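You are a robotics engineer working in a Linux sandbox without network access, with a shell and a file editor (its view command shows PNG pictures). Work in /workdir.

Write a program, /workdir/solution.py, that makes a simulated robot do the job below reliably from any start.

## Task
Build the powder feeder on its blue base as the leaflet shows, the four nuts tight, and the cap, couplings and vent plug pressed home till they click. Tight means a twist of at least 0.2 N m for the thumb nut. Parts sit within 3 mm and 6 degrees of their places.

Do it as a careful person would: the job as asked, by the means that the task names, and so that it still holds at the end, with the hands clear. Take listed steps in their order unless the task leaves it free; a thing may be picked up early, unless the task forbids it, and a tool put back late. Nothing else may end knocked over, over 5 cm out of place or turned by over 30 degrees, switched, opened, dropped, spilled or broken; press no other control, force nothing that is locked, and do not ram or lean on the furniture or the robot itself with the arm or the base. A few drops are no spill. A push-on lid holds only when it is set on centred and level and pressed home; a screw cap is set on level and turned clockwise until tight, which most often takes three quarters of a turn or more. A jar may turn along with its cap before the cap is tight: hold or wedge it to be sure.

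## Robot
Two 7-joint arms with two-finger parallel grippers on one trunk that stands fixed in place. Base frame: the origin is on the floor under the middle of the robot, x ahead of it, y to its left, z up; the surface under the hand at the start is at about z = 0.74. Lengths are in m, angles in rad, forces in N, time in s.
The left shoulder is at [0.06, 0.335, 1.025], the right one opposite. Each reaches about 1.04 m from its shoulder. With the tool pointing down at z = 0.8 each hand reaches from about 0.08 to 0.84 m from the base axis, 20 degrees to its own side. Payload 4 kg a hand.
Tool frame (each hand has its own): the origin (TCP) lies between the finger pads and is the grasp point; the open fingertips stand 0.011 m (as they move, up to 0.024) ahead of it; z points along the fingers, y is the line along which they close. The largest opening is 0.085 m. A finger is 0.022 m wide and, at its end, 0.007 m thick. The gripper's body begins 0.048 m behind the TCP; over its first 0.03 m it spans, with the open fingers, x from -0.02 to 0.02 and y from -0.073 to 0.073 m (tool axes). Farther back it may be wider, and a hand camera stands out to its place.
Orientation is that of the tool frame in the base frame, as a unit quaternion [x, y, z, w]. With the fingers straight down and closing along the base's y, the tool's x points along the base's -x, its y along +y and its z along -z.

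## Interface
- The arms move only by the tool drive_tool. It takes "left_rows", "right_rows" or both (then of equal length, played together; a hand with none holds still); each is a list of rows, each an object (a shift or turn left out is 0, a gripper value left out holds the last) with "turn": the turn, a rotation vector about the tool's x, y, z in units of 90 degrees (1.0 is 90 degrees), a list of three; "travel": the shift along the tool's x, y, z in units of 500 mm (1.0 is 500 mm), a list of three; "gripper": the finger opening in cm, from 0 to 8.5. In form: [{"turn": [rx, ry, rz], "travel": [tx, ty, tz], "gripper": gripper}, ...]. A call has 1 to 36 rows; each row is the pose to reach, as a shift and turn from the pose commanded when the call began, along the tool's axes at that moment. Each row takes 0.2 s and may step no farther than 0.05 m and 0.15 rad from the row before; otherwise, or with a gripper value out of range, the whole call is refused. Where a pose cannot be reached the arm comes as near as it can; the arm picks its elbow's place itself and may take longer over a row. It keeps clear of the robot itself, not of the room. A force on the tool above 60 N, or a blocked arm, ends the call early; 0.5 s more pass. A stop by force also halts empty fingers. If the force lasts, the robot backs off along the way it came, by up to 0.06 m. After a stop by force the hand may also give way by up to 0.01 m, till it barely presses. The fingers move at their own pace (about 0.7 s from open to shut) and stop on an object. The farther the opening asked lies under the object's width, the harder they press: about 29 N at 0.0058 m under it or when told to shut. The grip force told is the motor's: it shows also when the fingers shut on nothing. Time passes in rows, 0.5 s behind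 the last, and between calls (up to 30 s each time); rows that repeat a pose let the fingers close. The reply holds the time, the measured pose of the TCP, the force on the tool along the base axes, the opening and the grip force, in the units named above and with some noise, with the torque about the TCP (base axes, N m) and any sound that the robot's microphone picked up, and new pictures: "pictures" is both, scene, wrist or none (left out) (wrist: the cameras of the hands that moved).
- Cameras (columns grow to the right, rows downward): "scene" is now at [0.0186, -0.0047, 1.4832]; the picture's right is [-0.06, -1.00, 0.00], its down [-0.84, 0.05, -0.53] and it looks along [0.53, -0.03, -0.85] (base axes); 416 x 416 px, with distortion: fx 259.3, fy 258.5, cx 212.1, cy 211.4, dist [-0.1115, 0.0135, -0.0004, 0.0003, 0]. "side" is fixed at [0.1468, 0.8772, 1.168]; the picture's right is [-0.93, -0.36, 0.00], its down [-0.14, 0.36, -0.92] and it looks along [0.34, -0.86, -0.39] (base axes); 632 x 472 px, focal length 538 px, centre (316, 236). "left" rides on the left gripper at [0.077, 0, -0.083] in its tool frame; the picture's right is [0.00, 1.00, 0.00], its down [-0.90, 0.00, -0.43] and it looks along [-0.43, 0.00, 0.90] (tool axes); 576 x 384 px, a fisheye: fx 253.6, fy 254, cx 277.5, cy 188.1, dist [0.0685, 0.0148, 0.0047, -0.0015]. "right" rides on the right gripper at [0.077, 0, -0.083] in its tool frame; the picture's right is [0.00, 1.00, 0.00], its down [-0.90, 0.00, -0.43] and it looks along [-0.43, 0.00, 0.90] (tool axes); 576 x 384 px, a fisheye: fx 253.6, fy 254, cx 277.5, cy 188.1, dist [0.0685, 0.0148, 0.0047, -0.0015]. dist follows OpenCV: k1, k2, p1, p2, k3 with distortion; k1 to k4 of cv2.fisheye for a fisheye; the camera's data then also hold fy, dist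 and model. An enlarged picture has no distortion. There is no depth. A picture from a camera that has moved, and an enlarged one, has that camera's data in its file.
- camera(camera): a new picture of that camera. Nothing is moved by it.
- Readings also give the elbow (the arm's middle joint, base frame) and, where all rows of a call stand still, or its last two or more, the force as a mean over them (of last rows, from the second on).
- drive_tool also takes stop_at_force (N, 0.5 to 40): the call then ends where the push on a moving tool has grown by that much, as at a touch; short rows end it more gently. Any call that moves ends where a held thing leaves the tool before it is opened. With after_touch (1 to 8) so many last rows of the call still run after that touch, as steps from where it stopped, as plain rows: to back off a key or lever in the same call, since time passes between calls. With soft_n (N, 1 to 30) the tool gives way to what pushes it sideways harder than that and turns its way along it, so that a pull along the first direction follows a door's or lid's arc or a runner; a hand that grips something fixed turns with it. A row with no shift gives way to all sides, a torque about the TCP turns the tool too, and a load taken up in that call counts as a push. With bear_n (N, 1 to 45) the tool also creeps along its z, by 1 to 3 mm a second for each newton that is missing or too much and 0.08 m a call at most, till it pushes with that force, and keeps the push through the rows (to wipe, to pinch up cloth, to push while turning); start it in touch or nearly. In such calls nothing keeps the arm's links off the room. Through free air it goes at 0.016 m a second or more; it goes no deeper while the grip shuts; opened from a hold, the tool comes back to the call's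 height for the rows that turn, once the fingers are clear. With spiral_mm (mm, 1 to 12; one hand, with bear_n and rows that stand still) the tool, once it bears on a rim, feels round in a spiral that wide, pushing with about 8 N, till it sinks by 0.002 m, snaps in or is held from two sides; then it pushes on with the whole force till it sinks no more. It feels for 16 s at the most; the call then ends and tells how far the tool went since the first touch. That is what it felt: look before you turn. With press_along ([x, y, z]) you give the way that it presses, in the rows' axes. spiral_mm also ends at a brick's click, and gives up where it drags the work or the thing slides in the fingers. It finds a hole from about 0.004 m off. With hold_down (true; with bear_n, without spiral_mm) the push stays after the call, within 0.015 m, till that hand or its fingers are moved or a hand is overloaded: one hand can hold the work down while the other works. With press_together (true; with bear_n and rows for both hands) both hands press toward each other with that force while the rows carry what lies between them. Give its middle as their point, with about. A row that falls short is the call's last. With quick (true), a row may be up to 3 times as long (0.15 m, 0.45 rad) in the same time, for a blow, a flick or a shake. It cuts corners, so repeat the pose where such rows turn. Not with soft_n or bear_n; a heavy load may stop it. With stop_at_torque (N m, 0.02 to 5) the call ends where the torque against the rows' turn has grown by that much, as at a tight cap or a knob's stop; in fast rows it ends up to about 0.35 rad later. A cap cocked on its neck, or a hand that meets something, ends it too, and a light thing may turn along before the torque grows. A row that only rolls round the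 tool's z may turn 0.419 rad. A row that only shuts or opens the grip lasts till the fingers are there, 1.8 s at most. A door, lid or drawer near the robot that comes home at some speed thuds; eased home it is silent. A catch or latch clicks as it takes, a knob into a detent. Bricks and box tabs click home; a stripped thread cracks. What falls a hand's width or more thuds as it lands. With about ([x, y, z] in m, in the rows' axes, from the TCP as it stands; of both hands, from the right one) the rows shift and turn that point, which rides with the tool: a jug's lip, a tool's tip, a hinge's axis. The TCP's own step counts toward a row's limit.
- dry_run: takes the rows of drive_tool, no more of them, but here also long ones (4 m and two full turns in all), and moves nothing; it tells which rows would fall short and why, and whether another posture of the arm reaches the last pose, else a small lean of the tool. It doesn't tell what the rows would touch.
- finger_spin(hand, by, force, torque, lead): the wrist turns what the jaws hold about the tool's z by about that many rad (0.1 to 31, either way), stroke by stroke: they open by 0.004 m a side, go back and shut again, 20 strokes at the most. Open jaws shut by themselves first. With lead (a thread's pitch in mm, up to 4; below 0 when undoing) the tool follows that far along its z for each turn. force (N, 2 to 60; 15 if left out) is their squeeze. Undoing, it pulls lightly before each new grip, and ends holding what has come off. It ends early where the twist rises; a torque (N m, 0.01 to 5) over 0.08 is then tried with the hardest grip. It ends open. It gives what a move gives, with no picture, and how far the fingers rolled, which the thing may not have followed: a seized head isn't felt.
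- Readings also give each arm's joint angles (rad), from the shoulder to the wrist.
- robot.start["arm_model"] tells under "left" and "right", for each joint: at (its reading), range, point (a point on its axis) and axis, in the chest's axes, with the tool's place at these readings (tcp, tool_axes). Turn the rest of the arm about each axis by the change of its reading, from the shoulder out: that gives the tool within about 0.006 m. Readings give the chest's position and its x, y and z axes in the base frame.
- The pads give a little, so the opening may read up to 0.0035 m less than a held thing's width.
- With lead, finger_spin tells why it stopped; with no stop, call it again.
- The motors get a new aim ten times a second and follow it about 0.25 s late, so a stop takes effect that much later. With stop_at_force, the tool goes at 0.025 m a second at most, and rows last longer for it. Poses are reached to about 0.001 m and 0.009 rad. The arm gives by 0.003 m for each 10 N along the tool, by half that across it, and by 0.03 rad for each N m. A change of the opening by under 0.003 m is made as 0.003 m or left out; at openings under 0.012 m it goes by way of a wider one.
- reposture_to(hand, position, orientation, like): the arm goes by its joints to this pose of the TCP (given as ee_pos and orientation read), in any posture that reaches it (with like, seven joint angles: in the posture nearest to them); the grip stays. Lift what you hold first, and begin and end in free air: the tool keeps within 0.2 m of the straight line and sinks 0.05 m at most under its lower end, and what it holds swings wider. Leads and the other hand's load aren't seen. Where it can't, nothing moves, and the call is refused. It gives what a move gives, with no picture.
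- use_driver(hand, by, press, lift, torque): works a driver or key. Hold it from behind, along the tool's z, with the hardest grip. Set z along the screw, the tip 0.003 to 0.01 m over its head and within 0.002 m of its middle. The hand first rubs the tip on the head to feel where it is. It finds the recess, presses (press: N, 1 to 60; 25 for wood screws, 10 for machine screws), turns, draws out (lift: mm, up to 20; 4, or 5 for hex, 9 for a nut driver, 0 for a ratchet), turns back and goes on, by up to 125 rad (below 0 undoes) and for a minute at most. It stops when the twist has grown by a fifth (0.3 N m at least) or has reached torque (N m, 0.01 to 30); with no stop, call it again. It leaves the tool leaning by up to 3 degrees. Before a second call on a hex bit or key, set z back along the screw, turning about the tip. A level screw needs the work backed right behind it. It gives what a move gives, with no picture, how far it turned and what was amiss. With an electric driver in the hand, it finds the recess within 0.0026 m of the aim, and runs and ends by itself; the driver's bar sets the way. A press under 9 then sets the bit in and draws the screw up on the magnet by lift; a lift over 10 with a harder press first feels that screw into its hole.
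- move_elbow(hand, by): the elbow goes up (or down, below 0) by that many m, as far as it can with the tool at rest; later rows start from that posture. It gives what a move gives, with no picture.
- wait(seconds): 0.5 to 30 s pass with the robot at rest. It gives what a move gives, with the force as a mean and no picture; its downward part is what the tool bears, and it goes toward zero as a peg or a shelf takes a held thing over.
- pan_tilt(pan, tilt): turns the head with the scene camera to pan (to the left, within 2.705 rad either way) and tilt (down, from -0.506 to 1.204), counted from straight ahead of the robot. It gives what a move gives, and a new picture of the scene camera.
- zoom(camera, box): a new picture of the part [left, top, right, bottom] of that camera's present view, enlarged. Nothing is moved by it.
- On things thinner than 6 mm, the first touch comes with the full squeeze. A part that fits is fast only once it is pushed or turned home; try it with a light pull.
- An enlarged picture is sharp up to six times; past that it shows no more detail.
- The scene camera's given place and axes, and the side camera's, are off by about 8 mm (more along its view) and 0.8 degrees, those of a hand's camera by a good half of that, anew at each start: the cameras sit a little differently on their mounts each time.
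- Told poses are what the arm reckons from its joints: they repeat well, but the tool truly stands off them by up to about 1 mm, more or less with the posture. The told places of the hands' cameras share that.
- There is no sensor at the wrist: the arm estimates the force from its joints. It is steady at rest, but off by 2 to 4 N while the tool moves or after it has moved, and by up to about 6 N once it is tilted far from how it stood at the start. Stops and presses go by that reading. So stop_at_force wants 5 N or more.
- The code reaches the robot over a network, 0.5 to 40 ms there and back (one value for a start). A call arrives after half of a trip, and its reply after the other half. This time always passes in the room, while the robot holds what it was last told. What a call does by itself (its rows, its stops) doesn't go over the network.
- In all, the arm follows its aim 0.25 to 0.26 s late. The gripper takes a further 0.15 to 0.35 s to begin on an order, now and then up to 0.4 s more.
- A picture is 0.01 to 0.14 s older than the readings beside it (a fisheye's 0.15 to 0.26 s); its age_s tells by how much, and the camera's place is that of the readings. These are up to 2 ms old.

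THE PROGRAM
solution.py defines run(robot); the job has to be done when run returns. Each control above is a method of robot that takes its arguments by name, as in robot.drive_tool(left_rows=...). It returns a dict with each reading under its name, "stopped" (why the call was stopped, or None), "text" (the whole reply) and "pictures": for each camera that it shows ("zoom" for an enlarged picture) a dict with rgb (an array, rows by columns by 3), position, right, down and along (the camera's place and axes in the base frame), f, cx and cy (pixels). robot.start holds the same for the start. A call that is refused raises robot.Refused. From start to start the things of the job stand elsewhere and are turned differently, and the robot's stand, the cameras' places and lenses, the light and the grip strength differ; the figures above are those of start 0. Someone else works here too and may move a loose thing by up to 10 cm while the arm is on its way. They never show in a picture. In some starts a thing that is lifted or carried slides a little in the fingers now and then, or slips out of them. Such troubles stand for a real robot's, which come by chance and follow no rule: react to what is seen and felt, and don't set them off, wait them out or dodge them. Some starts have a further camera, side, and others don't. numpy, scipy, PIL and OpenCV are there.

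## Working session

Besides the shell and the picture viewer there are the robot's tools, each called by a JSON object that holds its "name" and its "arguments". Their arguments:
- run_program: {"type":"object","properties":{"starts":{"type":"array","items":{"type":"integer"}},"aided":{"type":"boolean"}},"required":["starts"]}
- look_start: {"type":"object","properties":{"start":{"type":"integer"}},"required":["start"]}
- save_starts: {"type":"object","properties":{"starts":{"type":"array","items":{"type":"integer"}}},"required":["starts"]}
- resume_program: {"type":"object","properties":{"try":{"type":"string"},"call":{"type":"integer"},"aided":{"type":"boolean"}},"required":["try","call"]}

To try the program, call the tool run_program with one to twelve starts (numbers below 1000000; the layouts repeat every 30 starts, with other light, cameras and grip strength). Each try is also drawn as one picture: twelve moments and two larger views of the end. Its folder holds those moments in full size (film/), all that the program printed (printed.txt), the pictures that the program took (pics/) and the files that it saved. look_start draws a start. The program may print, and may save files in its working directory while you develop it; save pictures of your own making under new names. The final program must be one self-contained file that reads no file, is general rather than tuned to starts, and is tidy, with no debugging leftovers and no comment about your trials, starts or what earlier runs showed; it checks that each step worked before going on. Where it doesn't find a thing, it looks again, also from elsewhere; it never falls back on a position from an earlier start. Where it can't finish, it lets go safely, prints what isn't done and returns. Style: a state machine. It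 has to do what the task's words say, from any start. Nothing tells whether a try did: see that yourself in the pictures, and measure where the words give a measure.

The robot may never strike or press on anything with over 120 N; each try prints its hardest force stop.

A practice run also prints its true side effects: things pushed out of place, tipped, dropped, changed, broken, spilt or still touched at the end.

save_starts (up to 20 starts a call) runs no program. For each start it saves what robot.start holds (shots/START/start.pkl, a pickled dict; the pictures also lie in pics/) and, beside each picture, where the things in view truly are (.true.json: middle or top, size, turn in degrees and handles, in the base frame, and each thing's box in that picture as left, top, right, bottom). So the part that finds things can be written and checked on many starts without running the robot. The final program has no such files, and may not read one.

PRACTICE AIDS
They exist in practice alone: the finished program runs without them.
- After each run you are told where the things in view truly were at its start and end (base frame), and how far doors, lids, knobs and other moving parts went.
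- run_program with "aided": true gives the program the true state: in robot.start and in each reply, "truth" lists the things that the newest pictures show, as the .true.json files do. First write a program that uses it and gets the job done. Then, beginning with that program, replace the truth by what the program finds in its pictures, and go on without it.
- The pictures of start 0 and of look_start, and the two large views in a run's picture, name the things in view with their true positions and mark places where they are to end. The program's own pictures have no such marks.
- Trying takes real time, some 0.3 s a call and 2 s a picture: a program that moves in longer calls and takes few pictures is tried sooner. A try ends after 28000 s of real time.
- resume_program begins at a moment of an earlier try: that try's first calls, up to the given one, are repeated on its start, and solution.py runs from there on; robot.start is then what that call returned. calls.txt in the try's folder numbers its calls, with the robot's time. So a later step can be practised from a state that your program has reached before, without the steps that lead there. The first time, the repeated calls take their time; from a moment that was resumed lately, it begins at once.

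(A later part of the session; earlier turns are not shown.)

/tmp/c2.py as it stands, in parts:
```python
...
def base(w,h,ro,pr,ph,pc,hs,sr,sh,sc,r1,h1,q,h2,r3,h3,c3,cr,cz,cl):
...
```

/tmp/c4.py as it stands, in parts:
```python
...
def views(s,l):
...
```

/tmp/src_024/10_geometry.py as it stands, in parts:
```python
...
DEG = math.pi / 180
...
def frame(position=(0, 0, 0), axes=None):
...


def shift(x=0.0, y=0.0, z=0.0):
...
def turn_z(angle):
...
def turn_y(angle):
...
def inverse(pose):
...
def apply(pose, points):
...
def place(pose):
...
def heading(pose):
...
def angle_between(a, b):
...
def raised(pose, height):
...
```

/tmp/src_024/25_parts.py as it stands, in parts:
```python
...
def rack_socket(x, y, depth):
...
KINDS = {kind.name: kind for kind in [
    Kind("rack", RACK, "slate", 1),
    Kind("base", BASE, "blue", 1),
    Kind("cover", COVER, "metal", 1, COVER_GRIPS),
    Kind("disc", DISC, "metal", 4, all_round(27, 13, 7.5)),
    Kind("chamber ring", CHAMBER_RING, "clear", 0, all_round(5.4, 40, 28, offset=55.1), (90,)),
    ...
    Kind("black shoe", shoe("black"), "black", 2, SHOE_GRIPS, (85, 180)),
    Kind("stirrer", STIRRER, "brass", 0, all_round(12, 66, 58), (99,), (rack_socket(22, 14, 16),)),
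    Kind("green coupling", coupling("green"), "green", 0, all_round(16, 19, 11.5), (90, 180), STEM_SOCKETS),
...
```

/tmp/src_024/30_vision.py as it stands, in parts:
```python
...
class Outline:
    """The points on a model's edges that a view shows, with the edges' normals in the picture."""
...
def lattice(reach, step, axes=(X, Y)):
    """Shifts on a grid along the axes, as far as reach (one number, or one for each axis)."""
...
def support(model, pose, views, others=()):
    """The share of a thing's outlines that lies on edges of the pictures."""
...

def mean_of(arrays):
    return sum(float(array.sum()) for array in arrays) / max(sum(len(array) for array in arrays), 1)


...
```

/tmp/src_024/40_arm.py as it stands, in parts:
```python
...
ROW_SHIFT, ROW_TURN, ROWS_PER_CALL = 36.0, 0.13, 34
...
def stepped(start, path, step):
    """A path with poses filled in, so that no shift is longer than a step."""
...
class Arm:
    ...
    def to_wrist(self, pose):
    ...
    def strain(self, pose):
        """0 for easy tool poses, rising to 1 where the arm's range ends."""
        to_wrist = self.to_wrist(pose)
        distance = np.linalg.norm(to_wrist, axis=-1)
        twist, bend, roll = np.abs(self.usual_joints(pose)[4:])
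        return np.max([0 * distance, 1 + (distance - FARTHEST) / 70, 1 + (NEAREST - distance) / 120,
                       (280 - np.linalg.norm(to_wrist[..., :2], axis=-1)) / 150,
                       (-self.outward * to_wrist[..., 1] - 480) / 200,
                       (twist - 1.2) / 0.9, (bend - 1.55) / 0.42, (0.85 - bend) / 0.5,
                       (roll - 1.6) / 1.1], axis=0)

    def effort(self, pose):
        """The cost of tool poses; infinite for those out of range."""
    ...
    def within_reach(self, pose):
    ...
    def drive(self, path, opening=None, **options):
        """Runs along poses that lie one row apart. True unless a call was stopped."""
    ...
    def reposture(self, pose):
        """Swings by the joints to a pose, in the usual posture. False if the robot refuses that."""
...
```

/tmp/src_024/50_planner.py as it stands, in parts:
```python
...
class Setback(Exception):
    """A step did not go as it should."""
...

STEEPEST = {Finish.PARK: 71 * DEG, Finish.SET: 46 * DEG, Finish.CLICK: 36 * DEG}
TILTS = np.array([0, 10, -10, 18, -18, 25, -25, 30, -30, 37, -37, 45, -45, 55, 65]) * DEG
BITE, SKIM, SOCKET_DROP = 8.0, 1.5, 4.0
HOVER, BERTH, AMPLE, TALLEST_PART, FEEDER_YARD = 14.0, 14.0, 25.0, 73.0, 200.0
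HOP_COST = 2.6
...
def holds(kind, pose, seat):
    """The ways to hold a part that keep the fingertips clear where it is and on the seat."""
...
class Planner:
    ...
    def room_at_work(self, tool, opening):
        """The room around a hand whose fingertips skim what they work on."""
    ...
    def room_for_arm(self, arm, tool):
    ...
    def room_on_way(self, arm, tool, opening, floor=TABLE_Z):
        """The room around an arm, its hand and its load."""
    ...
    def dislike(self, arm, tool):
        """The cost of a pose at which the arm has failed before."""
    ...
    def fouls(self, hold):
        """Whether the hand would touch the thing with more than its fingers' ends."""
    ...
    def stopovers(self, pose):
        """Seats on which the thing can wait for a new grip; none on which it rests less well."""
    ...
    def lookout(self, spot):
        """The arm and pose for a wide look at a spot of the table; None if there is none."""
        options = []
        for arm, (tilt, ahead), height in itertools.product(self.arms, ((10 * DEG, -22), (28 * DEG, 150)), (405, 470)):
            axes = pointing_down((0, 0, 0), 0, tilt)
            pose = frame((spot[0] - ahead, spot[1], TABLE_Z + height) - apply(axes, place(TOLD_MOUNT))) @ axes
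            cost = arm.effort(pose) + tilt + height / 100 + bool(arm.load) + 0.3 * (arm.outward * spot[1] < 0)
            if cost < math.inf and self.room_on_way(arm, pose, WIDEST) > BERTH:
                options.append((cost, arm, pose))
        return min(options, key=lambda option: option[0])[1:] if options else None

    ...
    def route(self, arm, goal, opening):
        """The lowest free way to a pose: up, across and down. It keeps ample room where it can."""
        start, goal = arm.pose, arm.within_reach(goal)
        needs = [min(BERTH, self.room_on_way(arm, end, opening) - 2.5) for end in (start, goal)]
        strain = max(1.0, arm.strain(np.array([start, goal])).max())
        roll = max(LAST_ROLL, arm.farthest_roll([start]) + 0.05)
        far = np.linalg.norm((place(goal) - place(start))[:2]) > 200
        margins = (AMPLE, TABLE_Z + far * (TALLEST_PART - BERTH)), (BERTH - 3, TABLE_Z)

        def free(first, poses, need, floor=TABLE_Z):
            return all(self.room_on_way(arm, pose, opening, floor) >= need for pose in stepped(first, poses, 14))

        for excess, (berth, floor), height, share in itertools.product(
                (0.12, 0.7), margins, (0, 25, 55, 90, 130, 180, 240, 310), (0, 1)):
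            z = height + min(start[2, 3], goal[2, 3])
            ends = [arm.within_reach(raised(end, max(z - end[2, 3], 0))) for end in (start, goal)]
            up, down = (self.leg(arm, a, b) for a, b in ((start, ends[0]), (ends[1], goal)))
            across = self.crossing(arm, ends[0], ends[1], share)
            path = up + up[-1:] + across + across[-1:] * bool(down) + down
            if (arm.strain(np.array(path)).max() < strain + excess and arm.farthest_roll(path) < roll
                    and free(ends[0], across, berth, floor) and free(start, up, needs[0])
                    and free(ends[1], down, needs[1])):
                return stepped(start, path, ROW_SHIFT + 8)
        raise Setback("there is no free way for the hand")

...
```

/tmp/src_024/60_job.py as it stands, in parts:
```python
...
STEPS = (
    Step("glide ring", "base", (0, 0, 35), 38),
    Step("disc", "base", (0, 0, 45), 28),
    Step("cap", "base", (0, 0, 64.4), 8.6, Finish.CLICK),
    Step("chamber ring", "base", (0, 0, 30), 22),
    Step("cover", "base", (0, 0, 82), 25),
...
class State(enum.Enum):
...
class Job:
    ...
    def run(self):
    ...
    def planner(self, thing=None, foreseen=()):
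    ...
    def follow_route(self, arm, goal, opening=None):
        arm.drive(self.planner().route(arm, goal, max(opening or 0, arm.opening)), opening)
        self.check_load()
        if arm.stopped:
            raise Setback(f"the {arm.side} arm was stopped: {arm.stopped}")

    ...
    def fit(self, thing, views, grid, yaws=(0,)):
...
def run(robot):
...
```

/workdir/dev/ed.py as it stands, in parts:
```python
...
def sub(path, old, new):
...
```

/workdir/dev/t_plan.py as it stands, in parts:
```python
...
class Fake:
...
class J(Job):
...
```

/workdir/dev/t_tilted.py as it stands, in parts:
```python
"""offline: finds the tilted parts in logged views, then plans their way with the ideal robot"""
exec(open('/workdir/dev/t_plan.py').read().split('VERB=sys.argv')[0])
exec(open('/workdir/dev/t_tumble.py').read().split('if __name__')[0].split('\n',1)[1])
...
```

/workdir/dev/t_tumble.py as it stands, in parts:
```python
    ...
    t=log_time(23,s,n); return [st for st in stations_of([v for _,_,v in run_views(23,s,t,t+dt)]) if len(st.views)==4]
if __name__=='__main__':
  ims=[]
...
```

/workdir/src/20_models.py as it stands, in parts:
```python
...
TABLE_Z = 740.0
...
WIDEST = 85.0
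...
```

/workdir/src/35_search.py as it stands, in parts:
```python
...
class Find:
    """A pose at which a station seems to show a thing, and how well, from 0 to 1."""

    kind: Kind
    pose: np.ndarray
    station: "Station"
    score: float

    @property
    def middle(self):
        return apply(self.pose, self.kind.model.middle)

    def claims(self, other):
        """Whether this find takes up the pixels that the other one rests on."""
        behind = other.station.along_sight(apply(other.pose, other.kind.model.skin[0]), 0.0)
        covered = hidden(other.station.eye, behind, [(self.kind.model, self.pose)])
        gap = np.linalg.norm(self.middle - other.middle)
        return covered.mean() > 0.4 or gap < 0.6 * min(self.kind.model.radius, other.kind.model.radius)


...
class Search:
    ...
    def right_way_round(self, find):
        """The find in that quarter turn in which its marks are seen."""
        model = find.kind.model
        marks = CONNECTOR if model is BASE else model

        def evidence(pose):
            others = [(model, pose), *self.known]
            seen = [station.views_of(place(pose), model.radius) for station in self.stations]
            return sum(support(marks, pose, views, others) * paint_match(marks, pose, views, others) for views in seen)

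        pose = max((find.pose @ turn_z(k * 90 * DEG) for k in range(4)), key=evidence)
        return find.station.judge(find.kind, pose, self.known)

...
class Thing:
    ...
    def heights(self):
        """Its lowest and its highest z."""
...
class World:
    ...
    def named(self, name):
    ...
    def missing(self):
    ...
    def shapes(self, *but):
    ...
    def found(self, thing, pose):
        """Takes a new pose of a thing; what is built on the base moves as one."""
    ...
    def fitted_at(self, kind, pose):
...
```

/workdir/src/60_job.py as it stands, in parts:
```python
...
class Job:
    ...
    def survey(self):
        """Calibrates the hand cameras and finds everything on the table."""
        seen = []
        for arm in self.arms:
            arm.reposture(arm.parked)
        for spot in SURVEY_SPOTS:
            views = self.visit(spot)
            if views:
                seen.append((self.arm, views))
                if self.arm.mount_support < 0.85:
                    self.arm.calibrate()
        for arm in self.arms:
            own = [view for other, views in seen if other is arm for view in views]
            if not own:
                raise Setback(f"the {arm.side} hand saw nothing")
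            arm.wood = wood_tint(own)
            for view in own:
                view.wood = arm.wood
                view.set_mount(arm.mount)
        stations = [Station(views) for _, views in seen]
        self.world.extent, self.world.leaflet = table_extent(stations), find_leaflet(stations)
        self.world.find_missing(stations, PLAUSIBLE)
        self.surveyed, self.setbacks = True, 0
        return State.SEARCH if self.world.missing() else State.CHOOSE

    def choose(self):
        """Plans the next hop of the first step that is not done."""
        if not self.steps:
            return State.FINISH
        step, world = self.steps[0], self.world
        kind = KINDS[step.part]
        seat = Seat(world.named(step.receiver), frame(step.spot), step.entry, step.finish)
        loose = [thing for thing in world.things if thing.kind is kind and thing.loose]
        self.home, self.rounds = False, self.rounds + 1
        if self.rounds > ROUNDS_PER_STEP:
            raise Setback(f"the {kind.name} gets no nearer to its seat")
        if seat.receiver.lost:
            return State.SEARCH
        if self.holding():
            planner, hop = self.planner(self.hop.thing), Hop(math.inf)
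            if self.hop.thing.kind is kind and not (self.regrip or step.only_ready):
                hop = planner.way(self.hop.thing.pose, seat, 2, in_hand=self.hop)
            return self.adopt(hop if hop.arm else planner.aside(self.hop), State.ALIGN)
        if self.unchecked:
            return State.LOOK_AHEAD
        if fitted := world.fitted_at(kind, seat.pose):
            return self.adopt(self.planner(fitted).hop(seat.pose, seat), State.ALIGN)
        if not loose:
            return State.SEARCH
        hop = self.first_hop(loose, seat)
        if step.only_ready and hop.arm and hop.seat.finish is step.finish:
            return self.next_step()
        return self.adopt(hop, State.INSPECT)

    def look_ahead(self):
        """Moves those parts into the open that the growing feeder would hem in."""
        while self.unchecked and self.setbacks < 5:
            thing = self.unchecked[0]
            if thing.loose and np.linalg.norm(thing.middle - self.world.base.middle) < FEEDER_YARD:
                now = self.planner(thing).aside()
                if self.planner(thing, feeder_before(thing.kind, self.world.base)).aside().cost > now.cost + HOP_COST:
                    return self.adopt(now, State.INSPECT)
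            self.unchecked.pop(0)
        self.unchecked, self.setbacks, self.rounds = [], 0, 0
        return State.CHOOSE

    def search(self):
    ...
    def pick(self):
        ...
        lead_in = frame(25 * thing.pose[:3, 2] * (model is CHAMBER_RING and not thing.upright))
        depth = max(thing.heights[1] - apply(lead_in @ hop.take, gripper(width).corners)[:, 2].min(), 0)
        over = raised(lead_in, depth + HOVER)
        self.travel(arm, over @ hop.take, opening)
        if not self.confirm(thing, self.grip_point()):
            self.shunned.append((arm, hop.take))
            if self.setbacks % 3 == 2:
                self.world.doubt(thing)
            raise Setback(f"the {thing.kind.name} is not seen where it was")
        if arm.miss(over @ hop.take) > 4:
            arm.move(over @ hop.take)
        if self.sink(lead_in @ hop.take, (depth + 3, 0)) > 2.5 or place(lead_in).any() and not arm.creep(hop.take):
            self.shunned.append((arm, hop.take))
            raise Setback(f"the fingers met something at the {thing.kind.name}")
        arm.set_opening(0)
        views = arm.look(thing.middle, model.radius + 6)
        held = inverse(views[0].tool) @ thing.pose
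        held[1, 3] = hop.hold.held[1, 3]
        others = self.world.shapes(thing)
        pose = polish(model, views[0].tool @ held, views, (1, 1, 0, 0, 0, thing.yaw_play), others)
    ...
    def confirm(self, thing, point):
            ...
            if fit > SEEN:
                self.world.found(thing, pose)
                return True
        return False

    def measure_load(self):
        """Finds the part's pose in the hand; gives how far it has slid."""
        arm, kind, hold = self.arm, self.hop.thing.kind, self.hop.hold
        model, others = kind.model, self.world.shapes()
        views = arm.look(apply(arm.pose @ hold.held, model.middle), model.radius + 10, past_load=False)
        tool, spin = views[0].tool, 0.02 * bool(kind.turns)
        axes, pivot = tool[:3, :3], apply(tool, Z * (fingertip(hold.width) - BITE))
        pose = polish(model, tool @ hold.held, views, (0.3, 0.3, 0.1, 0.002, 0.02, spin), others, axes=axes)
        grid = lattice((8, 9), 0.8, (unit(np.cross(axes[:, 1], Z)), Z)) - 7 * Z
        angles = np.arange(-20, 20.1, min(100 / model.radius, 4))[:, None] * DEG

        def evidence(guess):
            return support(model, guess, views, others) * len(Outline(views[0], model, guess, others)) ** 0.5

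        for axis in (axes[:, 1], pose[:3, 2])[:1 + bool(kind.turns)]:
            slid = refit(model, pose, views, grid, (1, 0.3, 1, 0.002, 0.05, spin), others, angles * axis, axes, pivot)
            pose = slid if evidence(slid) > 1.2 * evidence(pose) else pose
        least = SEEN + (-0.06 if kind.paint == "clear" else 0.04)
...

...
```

View /tmp/m.png

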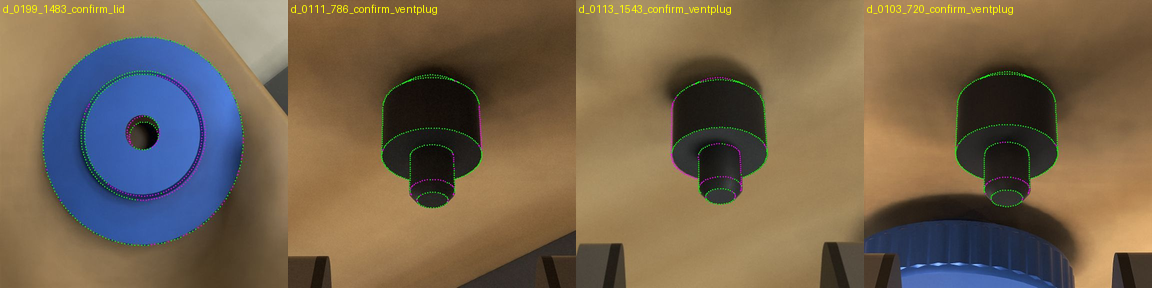

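```bash
cd /workdir; cat > /tmp/e2.py <<'EOF'
exec(open('/workdir/dev/ed.py').read())
# evidence
sub('30_vision.py','''def mean_of(arrays):''','''def evidence(model, pose, views, others=()):
    """The support, weighted so that of two poses the one that explains more edges wins."""
    matches = [Outline(view, model, pose, others).matches() for view in views]
    return mean_of(matches) * sum(map(len, matches)) ** 0.5


def mean_of(arrays):''')
sub('35_search.py','''        def evidence(pose):''','''        def marks_seen(pose):''')
sub('35_search.py','key=evidence)','key=marks_seen)')
sub('60_job.py','''        angles = np.arange(-20, 20.1, min(100 / model.radius, 4))[:, None] * DEG

        def evidence(guess):
            return support(model, guess, views, others) * len(Outline(views[0], model, guess, others)) ** 0.5

''','''        angles = np.arange(-20, 20.1, min(100 / model.radius, 4))[:, None] * DEG
''')
sub('60_job.py','pose = slid if evidence(slid) > 1.2 * evidence(pose) else pose',
 'pose = slid if evidence(model, slid, views, others) > 1.2 * evidence(model, pose, views, others) else pose')
sub('60_job.py','''                self.world.found(thing, pose)
                return True
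        return False
''','''                self.world.found(thing, pose)
                self.views += views
                return True
        return False

    def stands_on_other_end(self, thing):
        """Turns the pose of a standing thing upside down if the views bear that out better."""
        model, others = thing.kind.model, self.world.shapes(thing)
        if 180 not in thing.kind.leans or abs(thing.pose[2, 2]) < 0.9:
            return False
        flipped = replace(thing, pose=thing.pose @ frame(model.middle) @ turn_y(math.pi) @ frame(-model.middle))
        pose = self.fit(flipped, self.views, lattice(7, 0.6, [thing.sight]))
        if evidence(model, pose, self.views, others) < 1.08 * evidence(model, thing.pose, self.views, others):
            return False
        thing.pose = pose
        return True
''')
sub('60_job.py','''is not seen where it was")
''','''is not seen where it was")
        if self.stands_on_other_end(thing):
            return State.CHOOSE
''')
sub('60_job.py','''        if self.unchecked:
            return State.LOOK_AHEAD
''','''        if world.missing() and not self.searches:
            return State.SEARCH
        if self.unchecked:
            return State.LOOK_AHEAD
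''')
sub('60_job.py','''        return State.SEARCH if self.world.missing() else State.CHOOSE
''','''        return State.CHOOSE
''')
# stirrer
sub('25_parts.py','rack_socket(22, 14, 16)','rack_socket(22, 14, 10)')
sub('50_planner.py','Finish.SET: 46 * DEG','Finish.SET: 56 * DEG')
# lookouts
sub('40_arm.py','''                       (-self.outward * to_wrist[..., 1] - 480) / 200,''','''                       (350 - np.linalg.norm((to_wrist + 2 * Y * self.shoulder)[..., :2], axis=-1)) / 150,
                       (-self.outward * to_wrist[..., 1] - 480) / 200,''')
sub('50_planner.py','''        options = []
        for arm, (tilt, ahead), height in itertools.product(self.arms, ((10 * DEG, -22), (28 * DEG, 150)), (405, 470)):''',
'''        options, stances = [], ((10 * DEG, -22, 0), (28 * DEG, 150, 0.3), (0, -130, 3))
        for arm, (tilt, ahead, extra), height in itertools.product(self.arms, stances, (405, 470)):''')
sub('50_planner.py','cost = arm.effort(pose) + tilt + height / 100','cost = arm.effort(pose) + extra + height / 100')
sub('50_planner.py','if cost < math.inf and self.room_on_way(arm, pose, WIDEST) > BERTH:','if cost < math.inf and not self.dislike(arm, pose) and self.room_on_way(arm, pose, WIDEST) > BERTH:')
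EOF
python /tmp/e2.py; grep -n "no free way" runs/024_start*/log.txt | cut -c1-150 | awk -F: '{c[$1]++; if(c[$1]<=2)print}'; dev/lg.sh 24 76 "found vent plug.*514" 14
```

```text
runs/024_start73/log.txt:1630:2243 3514s !!! SETBACK ALIGN stirrer there is no free way for the hand
runs/024_start73/log.txt:1637:2244 3518s !!! SETBACK ALIGN stirrer there is no free way for the hand
runs/024_start75/log.txt:1385:1090 1622s !!! SETBACK ALIGN sight tube there is no free way for the hand
runs/024_start76/log.txt:1520:1642 2642s !!! SETBACK PICK vent plug there is no free way for the hand
runs/024_start76/log.txt:1529:1646 2667s !!! SETBACK PICK vent plug there is no free way for the hand
runs/024_start77/log.txt:1124:926 1348s !!! SETBACK ALIGN funnel there is no free way for the hand
runs/024_start82/log.txt:930:838 1288s !!! SETBACK ALIGN nut there is no free way for the hand
runs/024_start83/log.txt:1080:868 1398s !!! SETBACK ALIGN funnel there is no free way for the hand
```

```bash
cd /workdir; cat dev/t_plan.py
```

```text
"""offline: ideal robot, no vision; checks that plans, viewpoints and routes exist"""
exec(open('/workdir/dev/devlib.py').read())
cv2.setNumThreads(1)
class Fake:
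    class Refused(Exception): pass
    def __init__(s): s.start=pickle.load(open('/workdir/shots/0/start.pkl','rb'))
T=[0]
def drive(self,path,opening=None,**o):
    prev=self.pose
    for p in path:
        c=inverse(prev)@p
        assert np.linalg.norm(place(c))<47 and np.linalg.norm(rotvec(c))<.135,(place(c),rotvec(c))
        u=self.usual_joints(p); u[6]=self.joints[6]+wrap(u[6]-self.joints[6]); self.joints=u; prev=p
        if abs(u[6])>3.0: print('   ROLL',u[6])
    self.pose=path[-1]; T[0]+=.2*len(path)+.5
    if opening is not None: self.opening=opening
    return True
def repost(s,p): s.pose=p; s.joints=s.usual_joints(p); T[0]+=4; return True
Arm.reposture=repost; Arm.twisted=property(lambda s: RNG.random()<.3); RNG=np.random.default_rng(0)
Arm.drive=drive; Arm.swivel=lambda s:.2
def set_opening(s,o): s.opening=o if o else JOB.hop.hold.width-1; T[0]+=1.5
Arm.set_opening=set_opening
def press(s,*a,**k): s.clicked=True
Arm.press=press
def desc(a,p):
    return 'd%.0f t%.0f s%.2f'%(np.linalg.norm(a.to_wrist(p)),np.sign(p[2,0])*angle_between(p[:3,2],-Z)/DEG,a.strain(p))
class J(Job):
    def survey(s):
        P,s.world.extent,s.world.leaflet=pickle.load(open(f'/workdir/dev/worlds/{S}.pkl','rb'))
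        for i,t in enumerate(s.world.things):
            if P[i] is not None: t.pose,t.lost=P[i],False
        for a in s.arms: a.reposture(a.parked)
        for t in s.world.missing():
            t.pose=level(s.planner(t).free_spots[-1]); t.lost=False
        s.surveyed=True; return State.CHOOSE
    def adopt(s,hop,state):
        r=Job.adopt(s,hop,state); h=s.hop; pl=s.planner(h.thing); w=h.hold.width
        rooms=pl.room_at_work(h.take,w+4),pl.room_at_work(h.put,w+4)
        line=f'  {h.thing.kind.name:15s} {h.arm.side[0]} {h.seat.finish.name:8s}{"rack" if h.seat.receiver is s.world.rack else "":4s} c{h.cost:.1f} hc{h.hold.cost:.1f} w{w:.0f} | {desc(h.arm,h.take)} room {rooms[0]:.0f} | {desc(h.arm,h.put)} room {rooms[1]:.0f}'
        s.n+=1
        if VERB or h.cost>(6.5 if h.seat.finish is Finish.PARK else 4) : print(line)
        return r
    n=0
    def inspect(s):
        h=s.hop; o=min(h.hold.width+14,WIDEST); s.go(s.arm,s.planner().viewpoint(s.arm,h.take,h.thing.middle,o,h.thing),o); return State.PICK
    def pick(s):
        h=s.hop; d=h.thing.heights[1]-apply(h.take,gripper(h.hold.width).corners)[:,2].min()
        s.go(s.arm,raised(h.take,d+HOVER),s.planner(h.thing).opening_for(h.take,h.hold.width)); s.sink(h.take,(0,)); s.arm.set_opening(0)
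        h.thing.held=True; s.note_load(h.hold.held); s.arm.move(raised(s.arm.pose,35)); return State.ALIGN
    def align(s):
        a,seat=s.arm,s.hop.seat; o=None if a.load else s.hop.hold.width+10
        if seat.receiver: s.go(a,s.planner().viewpoint(a,s.hover(),seat.mouth,o or a.opening,seat.receiver),o)
        s.go(a,s.hover(),o); return State.INSERT if a.load else State.SCREW
    def screw(s): s.hop.thing.fitted=True; s.hop.thing.pose=s.hop.seat.pose; return State.RELEASE
    def verify(s):
        s.hop.thing.fitted=True; s.steps.pop(0); s.setbacks=0; s.shunned=[]; return State.CHOOSE
VERB=sys.argv[1]=='v'
for S in map(int,sys.argv[2:]):
    t0=time.time(); T[0]=0; print('==',S); JOB=J(Fake()); JOB.run(); print('   hops',JOB.n,'cpu %.0f'%(time.time()-t0),'sim %.0f'%T[0],flush=True)
```

```bash
cd /workdir; sed -n 1505,1530p runs/024_start76/log.txt | cut -c1-220; echo; sed -n 1615,1640p runs/024_start73/log.txt | cut -c1-220; echo;  sed -n 1372,1392p runs/024_start75/log.txt | cut -c1-220
```

```text
1631 2626s   drive r n1  [ 390.1  -38.4 1030.9] F [0.9 2.1 0.9] w0.0 g23 j [ 0.9  0.3  0.2  1.5 -0.1  1.3  0.3] 
1632 2627s   drive r n1  [ 390.1  -38.4 1030.9] F [1.2 2.1 0.8] w20.8 g0 j [ 0.9  0.3  0.2  1.5 -0.1  1.3  0.3] 
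1632 2627s !!! SETBACK ALIGN vent plug the vent plug slipped out of the fingers
1632 2627s RECOVER vent plug cpu 845 swivel 12 -5
1633 2629s   drive r n3  [ 390.2  -38.5 1061.6] F [1.2 1.2 0.5] w20.8 g0 j [ 0.9  0.3  0.2  1.4 -0.1  1.4  0.3] 
1633 2629s CHOOSE vent plug cpu 845 swivel 12 -4
1633 2629s SEARCH vent plug cpu 845 swivel 12 -4
1634 2631s   drive r n8  [ 350.5  -37.9 1050.6] F [2.1 2.  0.1] w85.3 g0 j [ 1.2  0.2  0.3  1.7  0.1  1.2 -0.9] 
1639 2632s  found vent plug 0.74 [513.73 -38.15 748.94] lean 90 yaw -50
1639 2632s CHOOSE vent plug cpu 847 swivel 12 -4
1639 2632s >> vent plug r PARK rack c6.3 hc0.3 w18 | d580 t-25 s0.00 room 6 | d677 t65 s0.64 room 25
1639 2632s INSPECT vent plug cpu 851 swivel 12 -4
1640 2642s   drive r n13  [507.7 -21.5 907.4] F [2.9 1.3 2.2] w31.6 g0 j [ 0.6  0.8  0.5  1.3 -0.7  1.4 -0.9] 
1642 2642s  inspect vent plug score 0.86 [504.77 -27.01 750.01] z-axis[ 35.67 -44.83] yaw 128.8 eye 235
1642 2642s PICK vent plug cpu 852 swivel 12 -18
1642 2642s !!! SETBACK PICK vent plug there is no free way for the hand
1642 2642s RECOVER vent plug cpu 856 swivel 12 -18
1643 2648s   drive r n3  [507.3 -22.  937.7] F [1.5 0.5 0.3] w31.6 g0 j [ 0.6  0.8  0.5  1.2 -0.7  1.5 -0.9] 
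1643 2648s CHOOSE vent plug cpu 856 swivel 12 -18
1643 2648s >> vent plug r PARK rack c6.0 hc0.3 w18 | d576 t-25 s0.00 room 7 | d677 t65 s0.64 room 25
1643 2648s INSPECT vent plug cpu 872 swivel 12 -18
1644 2666s   drive r n1  [505.9 -19.  907.9] F [2.5 1.4 2.1] w31.6 g0 j [ 0.6  0.8  0.5  1.3 -0.7  1.4 -0.9] 
1646 2667s  inspect vent plug score 0.86 [505.18 -27.97 750.06] z-axis[ 35.52 -44.95] yaw 128.7 eye 233
1646 2667s PICK vent plug cpu 873 swivel 12 -18
1646 2667s !!! SETBACK PICK vent plug there is no free way for the hand
1646 2667s RECOVER vent plug cpu 877 swivel 12 -18

2233 3501s  inspect stirrer score 0.25 [514.66 143.28 780.93] z-axis[ -2.27 -56.42] yaw 87.1 eye 192
2233 3501s  inspect stirrer score 0.41 [512.61 137.62 764.27] z-axis[ -0.99 -56.61] yaw 89.5 eye 208
2233 3501s PICK stirrer cpu 1178 swivel 27 16
2234 3505s   drive r n8  [512.9 106.3 810.6] F [-2.1 -0.2  0.7] w32.3 g0 j [ 0.6  1.  -0.3  1.   0.3  1.1  0.7] 
2236 3506s  confirm stirrer sup 0.44 [512.23 137.45 761.13] z-axis[ -0.23 -56.41] yaw 89.7 eye 133 pts 283
2236 3506s  confirm stirrer sup 0.45 [512.3  137.44 761.14] z-axis[ -0.23 -56.41] yaw 89.7 eye 133 pts 283
2237 3507s   drive r n1  [512.9 105.9 807.2] F [ 0.  -0.9  0. ] w32.3 g0 j [ 0.6  1.  -0.3  1.1  0.3  1.1  0.7] 
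2238 3508s   drive r n4 {'stop_at_force': 10.0} [512.  105.6 795.6] F [-0.8 -0.9  1.6] w32.3 g0 j [ 0.6  1.  -0.3  1.1  0.3  1.1  0.7] 
2239 3510s   drive r n8 {'stop_at_force': 10.0} [512.3 106.1 771.7] F [ 1.3 -2.4  2.7] w32.3 g0 j [ 0.6  1.  -0.3  1.1  0.3  1.   0.7] 
2239 3510s  sink left -0.4 xy [-0.23  0.5 ] rot [-0.03  0.14 -0.02]
2240 3511s   drive r n1  [512.3 106.  771.8] F [ 1.2 -2.4  3.1] w25.9 g30 j [ 0.6  1.  -0.3  1.1  0.3  1.   0.7] 
2242 3512s  load [ 0.08 -0.39 -0.14] [ 0.03 -0.13 -0.68]
2243 3514s    truth stirrer cone [512. 104. 798. 156.  59.]
2243 3514s   drive r n3  [512.8 106.1 806.5] F [-0.7 -0.8 -1.5] w25.9 g30 j [ 0.6  1.  -0.3  1.1  0.3  1.1  0.7] 
2243 3514s ALIGN stirrer cpu 1178 swivel 27 18
2243 3514s !!! SETBACK ALIGN stirrer there is no free way for the hand
2243 3514s RECOVER stirrer cpu 1181 swivel 27 18
2244 3518s    truth stirrer cone [ 512.  103.  821. -169.  100.]
2244 3518s   drive r n3  [512.8 106.  837. ] F [-0.4 -1.8 -2.5] w25.6 g30 j [ 0.6  1.  -0.3  1.1  0.3  1.2  0.7] 
2244 3518s CHOOSE stirrer cpu 1181 swivel 27 18
2244 3518s >> stirrer r PARK  c0.0 hc2.0 w26 | d631 t1 s0.00 room -3 | d593 t0 s0.05 room 25
2244 3518s ALIGN stirrer cpu 1181 swivel 27 18
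2244 3518s !!! SETBACK ALIGN stirrer there is no free way for the hand
2244 3518s RECOVER stirrer cpu 1183 swivel 27 18
2245 3521s    truth stirrer cone [ 512.  105.  846. -147.  134.]
2245 3521s   drive r n3  [512.9 106.2 867.1] F [-1.1 -0.9 -0.5] w25.6 g30 j [ 0.6  0.9 -0.4  1.   0.3  1.2  0.8] 

1081 1608s  inspect sight tube score 0.65 [552.28 110.96 763.68] z-axis[56.53 -9.33] yaw -9.4 eye 235
1081 1608s PICK sight tube cpu 365 swivel 18 -15
1082 1612s   drive l n6  [583.5 109.7 819.1] F [-0.5  0.   0.6] w85.1 g0 j [ 0.1  0.9 -0.4  1.2  0.1  1.1 -1.2] 
1084 1613s  confirm sight tube sup 0.49 [552.3  110.96 763.83] z-axis[56.53 -9.33] yaw -9.4 eye 168 pts 804
1084 1613s  confirm sight tube sup 0.54 [552.37 110.75 763.91] z-axis[56.53 -9.33] yaw -9.4 eye 168 pts 804
1085 1615s   drive l n4 {'stop_at_force': 10.0} [583.8 110.1 808. ] F [ 1.1 -2.1 -0.2] w85.1 g0 j [ 0.1  0.9 -0.4  1.2  0.2  1.1 -1.2] 
1086 1618s   drive l n13 {'stop_at_force': 10.0} [583.3 110.  770.8] F [ 1.3 -1.   1.7] w85.1 g0 j [ 0.1  1.  -0.4  1.3  0.2  1.  -1.2] 
1086 1618s  sink left 0.2 xy [-0.29 -0.08] rot [0.09 0.02 0.08]
1087 1620s   drive l n1  [583.3 110.1 771.2] F [ 1.4 -1.1  1.9] w73.0 g39 j [ 0.1  1.  -0.4  1.3  0.2  1.  -1.2] 
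1089 1621s  load [-0.25  0.33  0.71] [-0.14 -0.    0.11]
1090 1622s    truth sight tube [579. 106. 799.  81.  90.]
1090 1622s   drive l n3  [583.1 110.  805.9] F [ 0.4 -0.6 -0.9] w73.0 g40 j [ 0.1  0.9 -0.4  1.3  0.2  1.1 -1.2] 
1090 1622s ALIGN sight tube cpu 365 swivel 18 -15
1090 1622s !!! SETBACK ALIGN sight tube there is no free way for the hand
1090 1622s RECOVER sight tube cpu 368 swivel 18 -15
1091 1626s    truth sight tube [579. 106. 829.  81.  90.]
1091 1626s   drive l n3  [583.1 110.4 835.9] F [-0.8 -0.5 -1.1] w73.0 g39 j [ 0.1  0.9 -0.4  1.2  0.1  1.1 -1.2] 
1091 1626s CHOOSE sight tube cpu 368 swivel 17 -15
1091 1626s >> sight tube l PARK  c0.0 hc2.0 w75 | d593 t-10 s0.00 room 11 | d483 t-10 s0.00 room 25
1091 1626s ALIGN sight tube cpu 369 swivel 17 -15
1092 1631s    truth sight tube [468. 215. 782.   0.  90.]
```

```bash
cd /workdir; cat > /tmp/e3.py <<'EOF'
exec(open('/workdir/dev/ed.py').read())
sub('50_planner.py','''        """The lowest free way to a pose: up, across and down. It keeps ample room where it can."""
        start, goal = arm.pose, arm.within_reach(goal)
        needs = [min(BERTH, self.room_on_way(arm, end, opening) - 2.5) for end in (start, goal)]
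''','''        """The lowest free way to a pose, if there is one: up, across and down. It keeps ample room where it can."""
        start, goal = arm.pose, arm.within_reach(goal)
        rooms = [self.room_on_way(arm, end, opening) - 2.5 for end in (start, goal)]
''')
sub('50_planner.py','''        margins = (AMPLE, TABLE_Z + far * (TALLEST_PART - BERTH)), (BERTH - 3, TABLE_Z)
''','''        ample, modest = (AMPLE, TABLE_Z + far * (TALLEST_PART - BERTH)), (BERTH - 3, TABLE_Z)
        margins = (0.12, *ample, BERTH), (0.12, *modest, BERTH), (0.7, *ample, BERTH), (0.7, *modest, BERTH), \\
            (0.7, *modest, NARROW)
''')
sub('50_planner.py','''        for excess, (berth, floor), height, share in itertools.product(
                (0.12, 0.7), margins, (0, 25, 55, 90, 130, 180, 240, 310), (0, 1)):''','''        for (excess, berth, floor, shaft), height, share in itertools.product(
                margins, (0, 25, 55, 90, 130, 180, 240, 310), (0, 1)):''')
sub('50_planner.py','''free(start, up, needs[0])
                    and free(ends[1], down, needs[1])):
                return stepped(start, path, ROW_SHIFT + 8)
        raise Setback("there is no free way for the hand")''','''free(start, up, min(shaft, rooms[0]))
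                    and free(ends[1], down, min(shaft, rooms[1]))):
                return stepped(start, path, ROW_SHIFT + 8)
        return []''')
sub('50_planner.py','HOVER, BERTH, AMPLE, TALLEST_PART, FEEDER_YARD = 14.0, 14.0, 25.0, 73.0, 200.0','NARROW, BERTH, AMPLE = 5.0, 14.0, 25.0\nHOVER, TALLEST_PART, FEEDER_YARD = 14.0, 73.0, 200.0')
sub('50_planner.py','''        margins = (0.12, *ample, BERTH), (0.12, *modest, BERTH), (0.7, *ample, BERTH), (0.7, *modest, BERTH), \\
            (0.7, *modest, NARROW)
''','''        margins = [(excess, *margin, BERTH) for excess in (0.12, 0.7) for margin in (ample, modest)]
        margins.append((0.7, *modest, NARROW))
''')
sub('60_job.py','''        arm.drive(self.planner().route(arm, goal, max(opening or 0, arm.opening)), opening)
''','''        route = self.planner().route(arm, goal, max(opening or 0, arm.opening))
        if not route:
            self.shunned.append((arm, goal))
            raise Setback("there is no free way for the hand")
        arm.drive(route, opening)
''')
EOF
python /tmp/e3.py; for x in "77 sieve" "80 funnel" "82 white"; do set -- $x; grep -E "$2" runs/024_start$1/log.txt | grep -E "found|SETBACK|GAVE|inspect|confirm|>>" | tail -24 | head -16| cut -c1-170; echo; done
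```

```text
117 110s  found sieve 0.74 [ 673.08 -342.46  750.  ] lean 0 yaw 0
1333 2045s >> sieve r SET  c1.0 hc0.5 w52 | d600 t18 s0.00 room 25 | d677 t18 s0.23 room 25
1337 2056s  inspect sieve score 0.82 [ 671.2  -341.15  739.02] z-axis[0. 0.] yaw 75.0 eye 175
1340 2060s  confirm sieve sup 0.80 [ 671.22 -341.23  739.2 ] z-axis[0. 0.] yaw 75.0 eye 163 pts 903
1349 2075s !!! SETBACK ALIGN sieve the sieve slipped out of the fingers
1382 2137s  found sieve 0.56 [591.06  -4.62 765.25] lean 126 yaw -52
1382 2137s !!! SETBACK CHOOSE sieve there is no grip for the part
1552 2418s !!! SETBACK SEARCH sieve not found: sieve
1560 2430s  found sieve 0.54 [590.36  -5.48 765.25] lean 126 yaw -51
1560 2430s !!! SETBACK CHOOSE sieve there is no grip for the part
1727 2679s !!! SETBACK SEARCH sieve not found: sieve
1750 2728s  found sieve 0.60 [591.08  -4.57 765.25] lean 126 yaw -52
1750 2728s !!! SETBACK CHOOSE sieve there is no grip for the part
1921 2976s !!! SETBACK SEARCH sieve not found: sieve
2089 3223s !!! SETBACK SEARCH sieve not found: sieve
2257 3469s !!! SETBACK SEARCH sieve not found: sieve

1035 1768s  inspect funnel score 0.71 [723.45 -64.03 740.08] z-axis[0. 0.] yaw 60.0 eye 190
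1038 1772s  confirm funnel sup 0.72 [723.45 -64.12 740.28] z-axis[0. 0.] yaw 60.0 eye 200 pts 890
1047 1786s !!! SETBACK ALIGN funnel the funnel slipped out of the fingers
1056 1798s  found funnel 0.64 [515.91  62.98 775.22] lean 110 yaw 130
1232 2164s !!! SETBACK SEARCH funnel not found: black shoe
1233 2168s >> funnel r PARK  c5.2 hc0.4 w58 | d617 t37 s0.29 room 7 | d461 t-6 s0.16 room 25
1239 2181s  inspect funnel score 0.72 [502.93  86.11 785.08] z-axis[ 26.59 -47.16] yaw 130.7 eye 204
1242 2185s  confirm funnel sup 0.64 [502.72  86.39 784.56] z-axis[ 26.56 -47.19] yaw 130.7 eye 176 pts 663
1251 2200s >> funnel r PARK  c4.0 hc0.4 w58 | d616 t19 s0.00 room 10 | d550 t-24 s0.00 room 16
1260 2213s >> funnel l SET  c1.3 hc0.3 w58 | d571 t-37 s0.24 room 25 | d474 t30 s0.19 room 25
1264 2223s  inspect funnel score 0.23 [356.57  30.23 750.12] z-axis[-35.66 -38.76] yaw -132.2 eye 188
1264 2223s  inspect funnel score 0.24 [337.45  37.72 751.4 ] z-axis[ -2.28 -52.67] yaw -92.8 eye 188
1264 2223s !!! SETBACK INSPECT funnel the funnel is not where it was
1271 2231s  found funnel 0.76 [328.38 -16.31 768.  ] lean 0 yaw 0
1285 2267s !!! SETBACK CHOOSE funnel there is no grip for the part
1286 2280s !!! SETBACK CHOOSE funnel there is no grip for the part

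90 91s  found white shoe 0.78 [773.75 -56.31 767.21] lean 0 yaw 169
940 1440s >> white shoe r SET  c2.2 hc0.3 w22 | d695 t30 s0.49 room 25 | d666 t30 s0.19 room 7
946 1452s  inspect white shoe score 0.81 [773.88 -55.99 740.19] z-axis[0. 0.] yaw 170.2 eye 219
949 1455s  confirm white shoe sup 0.82 [773.96 -55.78 739.91] z-axis[0. 0.] yaw 170.1 eye 206 pts 146
958 1470s !!! SETBACK ALIGN white shoe the white shoe slipped out of the fingers
969 1487s  found white shoe 0.77 [786.72 -50.16 746.31] lean 78 yaw 86
969 1487s !!! SETBACK CHOOSE white shoe there is no grip for the part
977 1509s  found white shoe 0.76 [786.47 -47.12 746.31] lean 78 yaw 87
977 1509s !!! SETBACK CHOOSE white shoe there is no grip for the part
984 1514s  found white shoe 0.76 [786.44 -47.28 746.31] lean 78 yaw 87
984 1514s !!! SETBACK CHOOSE white shoe there is no grip for the part
1025 1565s  found white shoe 0.83 [785.61 -46.82 746.31] lean 78 yaw 89
1025 1565s !!! SETBACK CHOOSE white shoe there is no grip for the part
1194 1854s !!! SETBACK SEARCH white shoe not found: white shoe
1236 1912s  found white shoe 0.81 [785.49 -46.55 746.31] lean 78 yaw 88
1236 1912s !!! SETBACK CHOOSE white shoe there is no grip for the part
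```

```bash
cd /workdir; cat > dev/t_case.py <<'EOF'
"""offline: t_case.py run:start:name:x:y:z:lean:yaw ... plans a part's way from a pose (its middle) with the ideal robot"""
exec(open('/workdir/dev/t_plan.py').read().split('VERB=sys.argv')[0])
VERB=True
def world_at(run,s,name):
    P,ext,leaf=pickle.load(open(f'/workdir/runs/{run:03d}_start{s}/world.pkl','rb')); w=World(); w.extent,w.leaflet=ext,leaf
    for i,t in enumerate(w.things):
        if P[i] is not None: t.pose,t.lost,t.eye=P[i],False,place(P[i])+400*Z
    for st in itertools.takewhile(lambda st: st.part!=name or st.only_ready,STEPS):
        if st.only_ready: continue
        seat=w.named(st.receiver).pose@frame(st.spot)@shift(z=7*(st.part=='nut'))
        if not w.fitted_at(KINDS[st.part],seat):
            t=next(t for t in w.things if t.kind.name==st.part and not t.fitted); t.pose,t.fitted=seat,True
    return w
def case(a):
    global JOB
    run,s,name,*n=a.split(':'); x,y,z,lean,yaw=map(float,n); w=world_at(int(run),int(s),name); th=w.named(name)
    th.pose=frame((x,y,z))@turn_z((yaw+180*(lean>90))*DEG)@turn_y(lean*DEG)@frame(-th.kind.model.middle)
    if z==0: th.pose=raised(th.pose,TABLE_Z-th.heights[0])
    print('==',a,'heights',np.array(th.heights),'base',place(w.base.pose),flush=True)
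    JOB=J(Fake()); JOB.world=w; JOB.unchecked=[]; JOB.steps=[next(x for x in STEPS if x.part==name and not x.only_ready)]; t0=time.time()
    def survey():
        for a in JOB.arms: a.reposture(a.parked)
        JOB.surveyed=True; return State.CHOOSE
    JOB.survey=survey; JOB.search=lambda: State.DONE
    return JOB
if __name__=='__main__':
  for a in sys.argv[1:]:
    t0=time.time(); case(a).run(); print('   cpu %.0f'%(time.time()-t0),flush=True)
EOF
timeout 500 python dev/t_case.py "24:82:white shoe:786:-47:746.3:78:87" "24:82:white shoe:786:-47:0:85:87" "24:80:funnel:328:-16:768:0:0" "24:77:sieve:591:-5:765.25:126:-52" "24:76:vent plug:505:-27:749:90:-50" 2>&1 | cut -c1-170; grep "truth.*white" runs/024_start82/log.txt | tail -2;  sed -n '/^1271 /,/^1286 /p' runs/024_start80/log.txt | cut -c1-150 | head -40
```

```text
== 24:82:white shoe:786:-47:746.3:78:87 heights [733.54 762.37] base [631.78 148.16 739.13]
  white shoe      r PARK         c11.9 hc3.1 w58 | d692 t18 s0.44 room 9 | d531 t19 s0.10 room 22
  white shoe      l SET          c5.3 hc1.8 w28 | d426 t-45 s0.53 room 8 | d573 t40 s0.31 room 7
The feeder is built.
   cpu 20
== 24:82:white shoe:786:-47:0:85:87 heights [740.   762.59] base [631.78 148.16 739.13]
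  white shoe      r PARK         c10.5 hc2.5 w57 | d692 t18 s0.45 room 9 | d571 t18 s0.16 room 25
  white shoe      l SET          c4.5 hc1.8 w28 | d427 t-45 s0.37 room 10 | d573 t40 s0.31 room 7
The feeder is built.
   cpu 19
== 24:80:funnel:328:-16:768:0:0 heights [740. 796.] base [462.1  145.54 739.13]
  funnel          l SET          c0.2 hc0.0 w58 | d501 t-10 s0.00 room 25 | d553 t-10 s0.00 room 25
The feeder is built.
   cpu 1
== 24:77:sieve:591:-5:765.25:126:-52 heights [738.64 787.1 ] base [643.41  69.13 739.13]
Setback in choose: there is no grip for the part
   cpu 2
== 24:76:vent plug:505:-27:749:90:-50 heights [740.06 757.94] base [467.89  39.7  739.13]
Setback in choose: there is no grip for the part
   cpu 104
956 1466s    truth white spreader shoe [785. -47. 750.  77.  85.]
957 1469s    truth white spreader shoe [785. -47. 750.  74.  85.]
1271 2231s  found funnel 0.76 [328.38 -16.31 768.  ] lean 0 yaw 0
1272 2245s   drive l n17  [ 420.6  599.2 1030. ] F [-1.1 -1.1  0. ] w85.3 g0 j [-0.7  0.4 -0.1  1.5  0.   1.3  0.1] 
1273 2249s   drive r n16  [ 545.1  -65.3 1033.5] F [-1.3  0.4 -0.5] w85.3 g0 j [ 1.   0.4  0.5  1.6  0.2  0.8 -0.7] 
1279 2262s   drive r n16  [ 420.1 -598.6 1029.1] F [-0.6  0.8 -0.6] w85.3 g0 j [-0.1  0.4  0.8  1.5 -0.3  1.4  0.4] 
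1280 2266s   drive l n17  [ 289.4   10.8 1050.2] F [-0.5 -1.4 -0.4] w85.3 g0 j [ 0.3  0.3 -0.9  1.7  0.4  1.3 -1.3] 
1285 2267s  found black shoe 0.39 [330.01 -12.68 801.13] lean 171 yaw -95
1285 2267s CHOOSE funnel cpu 863 swivel 15 -21
1285 2267s !!! SETBACK CHOOSE funnel there is no grip for the part
1285 2267s RECOVER funnel cpu 864 swivel 15 -21
1286 2280s   drive l n3  [ 289.    10.8 1080.8] F [-1.3 -1.2  0.2] w85.3 g0 j [ 0.3  0.2 -0.9  1.6  0.4  1.4 -1.3] 
```

```bash
cd /workdir; cat > /tmp/f3.py <<'EOF'
import sys
__name__='x'
exec(open('/workdir/dev/t_case.py').read())
def why(J,th):
    pl=J.planner(th)
    for st in pl.stopovers(th.pose)[::7]:
        H=list(holds(th.kind,th.pose,st)); out=[]
        for h in H:
            take=h.start@inverse(h.held)
            out.append((round(h.cost,1),h.rough,round(h.width),round(np.sign(take[2,0])*angle_between(take[:3,2],-Z)/DEG),round(pl.room_at_work(take,h.width+4),1),[(round(float(a.strain(take)),1),round(pl.room_for_arm(a,take))) for a in J.arms],pl.fouls(h)))
        print('rest',st.rest[2,2].round(1),len(H)); 
        for o in sorted(out,key=lambda o:-o[4])[:7]: print('   ',o)
for yaw in (-52,):
    J_=case(f'24:77:sieve:591:-5:765.25:126:{yaw}'); th=J_.world.named('sieve'); print(th.pose[:3,2], heading(J_.world.base.pose)/DEG, apply(inverse(J_.world.base.pose),th.middle)); why(J_,th)
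J_=case('24:82:white shoe:786:-47:0:85:-3'); th=J_.world.named('white shoe'); th.pose=th.pose@turn_z(90*DEG); th.pose=raised(th.pose,TABLE_Z-th.heights[0]); why(J_,th); J_.run()
EOF
timeout 500 python /tmp/f3.py 2>&1 | sed 's/np.float64//g; s/np.False_/F/g; s/np.True_/T/g' | cut -c1-170; ls runs/024_start77/d_*sieve* | tail -3; grep "truth.*sieve" runs/024_start77/log.txt | tail -1
```

```text
Traceback (most recent call last):
  File "/tmp/f3.py", line 3, in <module>
    exec(open('/workdir/dev/t_case.py').read())
    ~~~~^^^^^^^^^^^^^^^^^^^^^^^^^^^^^^^^^^^^^^^
  File "<string>", line 2, in <module>
  File "<string>", line 2, in <module>
  File "<string>", line 4, in <module>
  File "/workdir/src/35_search.py", line 34, in <module>
    @dataclass(eq=False)
     ~~~~~~~~~^^^^^^^^^^
AttributeError: 'NoneType' object has no attribute '__dict__'. Did you mean: '__dir__'?
runs/024_start77/d_0192_1337_inspect_sieve.jpg
runs/024_start77/d_0193_1340_confirm_sieve.jpg
1347 2070s    truth powder sieve [589.  -5. 766. -22. 126.]
```

```bash
cd /workdir; sed -i 's/station: "Station"/station: object/' src/35_search.py; timeout 500 python /tmp/f3.py 2>&1 | sed 's/np.float64//g; s/np.False_/F/g; s/np.True_/T/g' | cut -c1-170
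```

```text
== 24:77:sieve:591:-5:765.25:126:-52 heights [738.64 787.1 ] base [643.41  69.13 739.13]
[-0.5   0.64 -0.59] -18.707487228164574 [-25.87 -87.02  26.12]
rest 1.0 60
    ((3.5), True, 53, 65, (-10.4), [(1.8, 25), (0.8, 25)], F)
    ((4.3), True, 53, 65, (-10.9), [(1.8, 25), (0.8, 25)], F)
    ((3.5), True, 53, 65, (-11.6), [(1.8, 25), (0.8, 25)], F)
    ((3.7), True, 53, 55, (-12.1), [(1.9, 25), (0.7, 25)], F)
    ((5.3), True, 53, 65, (-12.3), [(1.8, 25), (0.8, 25)], F)
    ((2.9), True, 53, 55, (-12.7), [(1.9, 25), (0.7, 25)], F)
    ((2.9), True, 53, 55, (-13.9), [(1.9, 25), (0.7, 25)], F)
rest 0.0 30
    ((0.9), False, 52, 55, (-9.1), [(3.2, 25), (0.7, 25)], F)
    ((1.5), False, 52, 65, (-10.4), [(3.6, 25), (1.0, 25)], F)
    ((0.0), False, 52, 0, (-16.2), [(1.3, 25), (0.0, 25)], F)
    ((0.0), False, 52, 0, (-16.2), [(0.0, 25), (0.0, 25)], F)
    ((0.5), False, 52, 45, (-16.5), [(2.6, 25), (0.5, 25)], F)
    ((0.5), False, 52, -45, (-16.5), [(2.6, 25), (0.4, 25)], F)
    ((1.5), False, 52, 65, (-17.8), [(1.5, 25), (0.7, 25)], F)
== 24:82:white shoe:786:-47:0:85:-3 heights [740.   762.59] base [631.78 148.16 739.13]
rest 1.0 16
    ((0.0), False, 22, 0, (25.0), [(2.7, 25), (2.1, 25)], F)
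    ((0.0), False, 22, 10, (25.0), [(3.4, 25), (2.9, 25)], F)
    ((0.1), False, 22, 18, (25.0), [(4.0, 25), (3.5, 25)], F)
    ((0.1), False, 22, 25, (25.0), [(4.5, 25), (4.0, 25)], F)
    ((0.0), False, 22, 0, (25.0), [(2.7, 25), (2.1, 25)], F)
    ((0.0), False, 22, -10, (25.0), [(3.4, 25), (2.9, 25)], F)
    ((0.1), False, 22, -18, (25.0), [(4.0, 25), (3.5, 25)], F)
rest 0.1 0
rest 0.1 0
Setback in choose: there is no grip for the part
```

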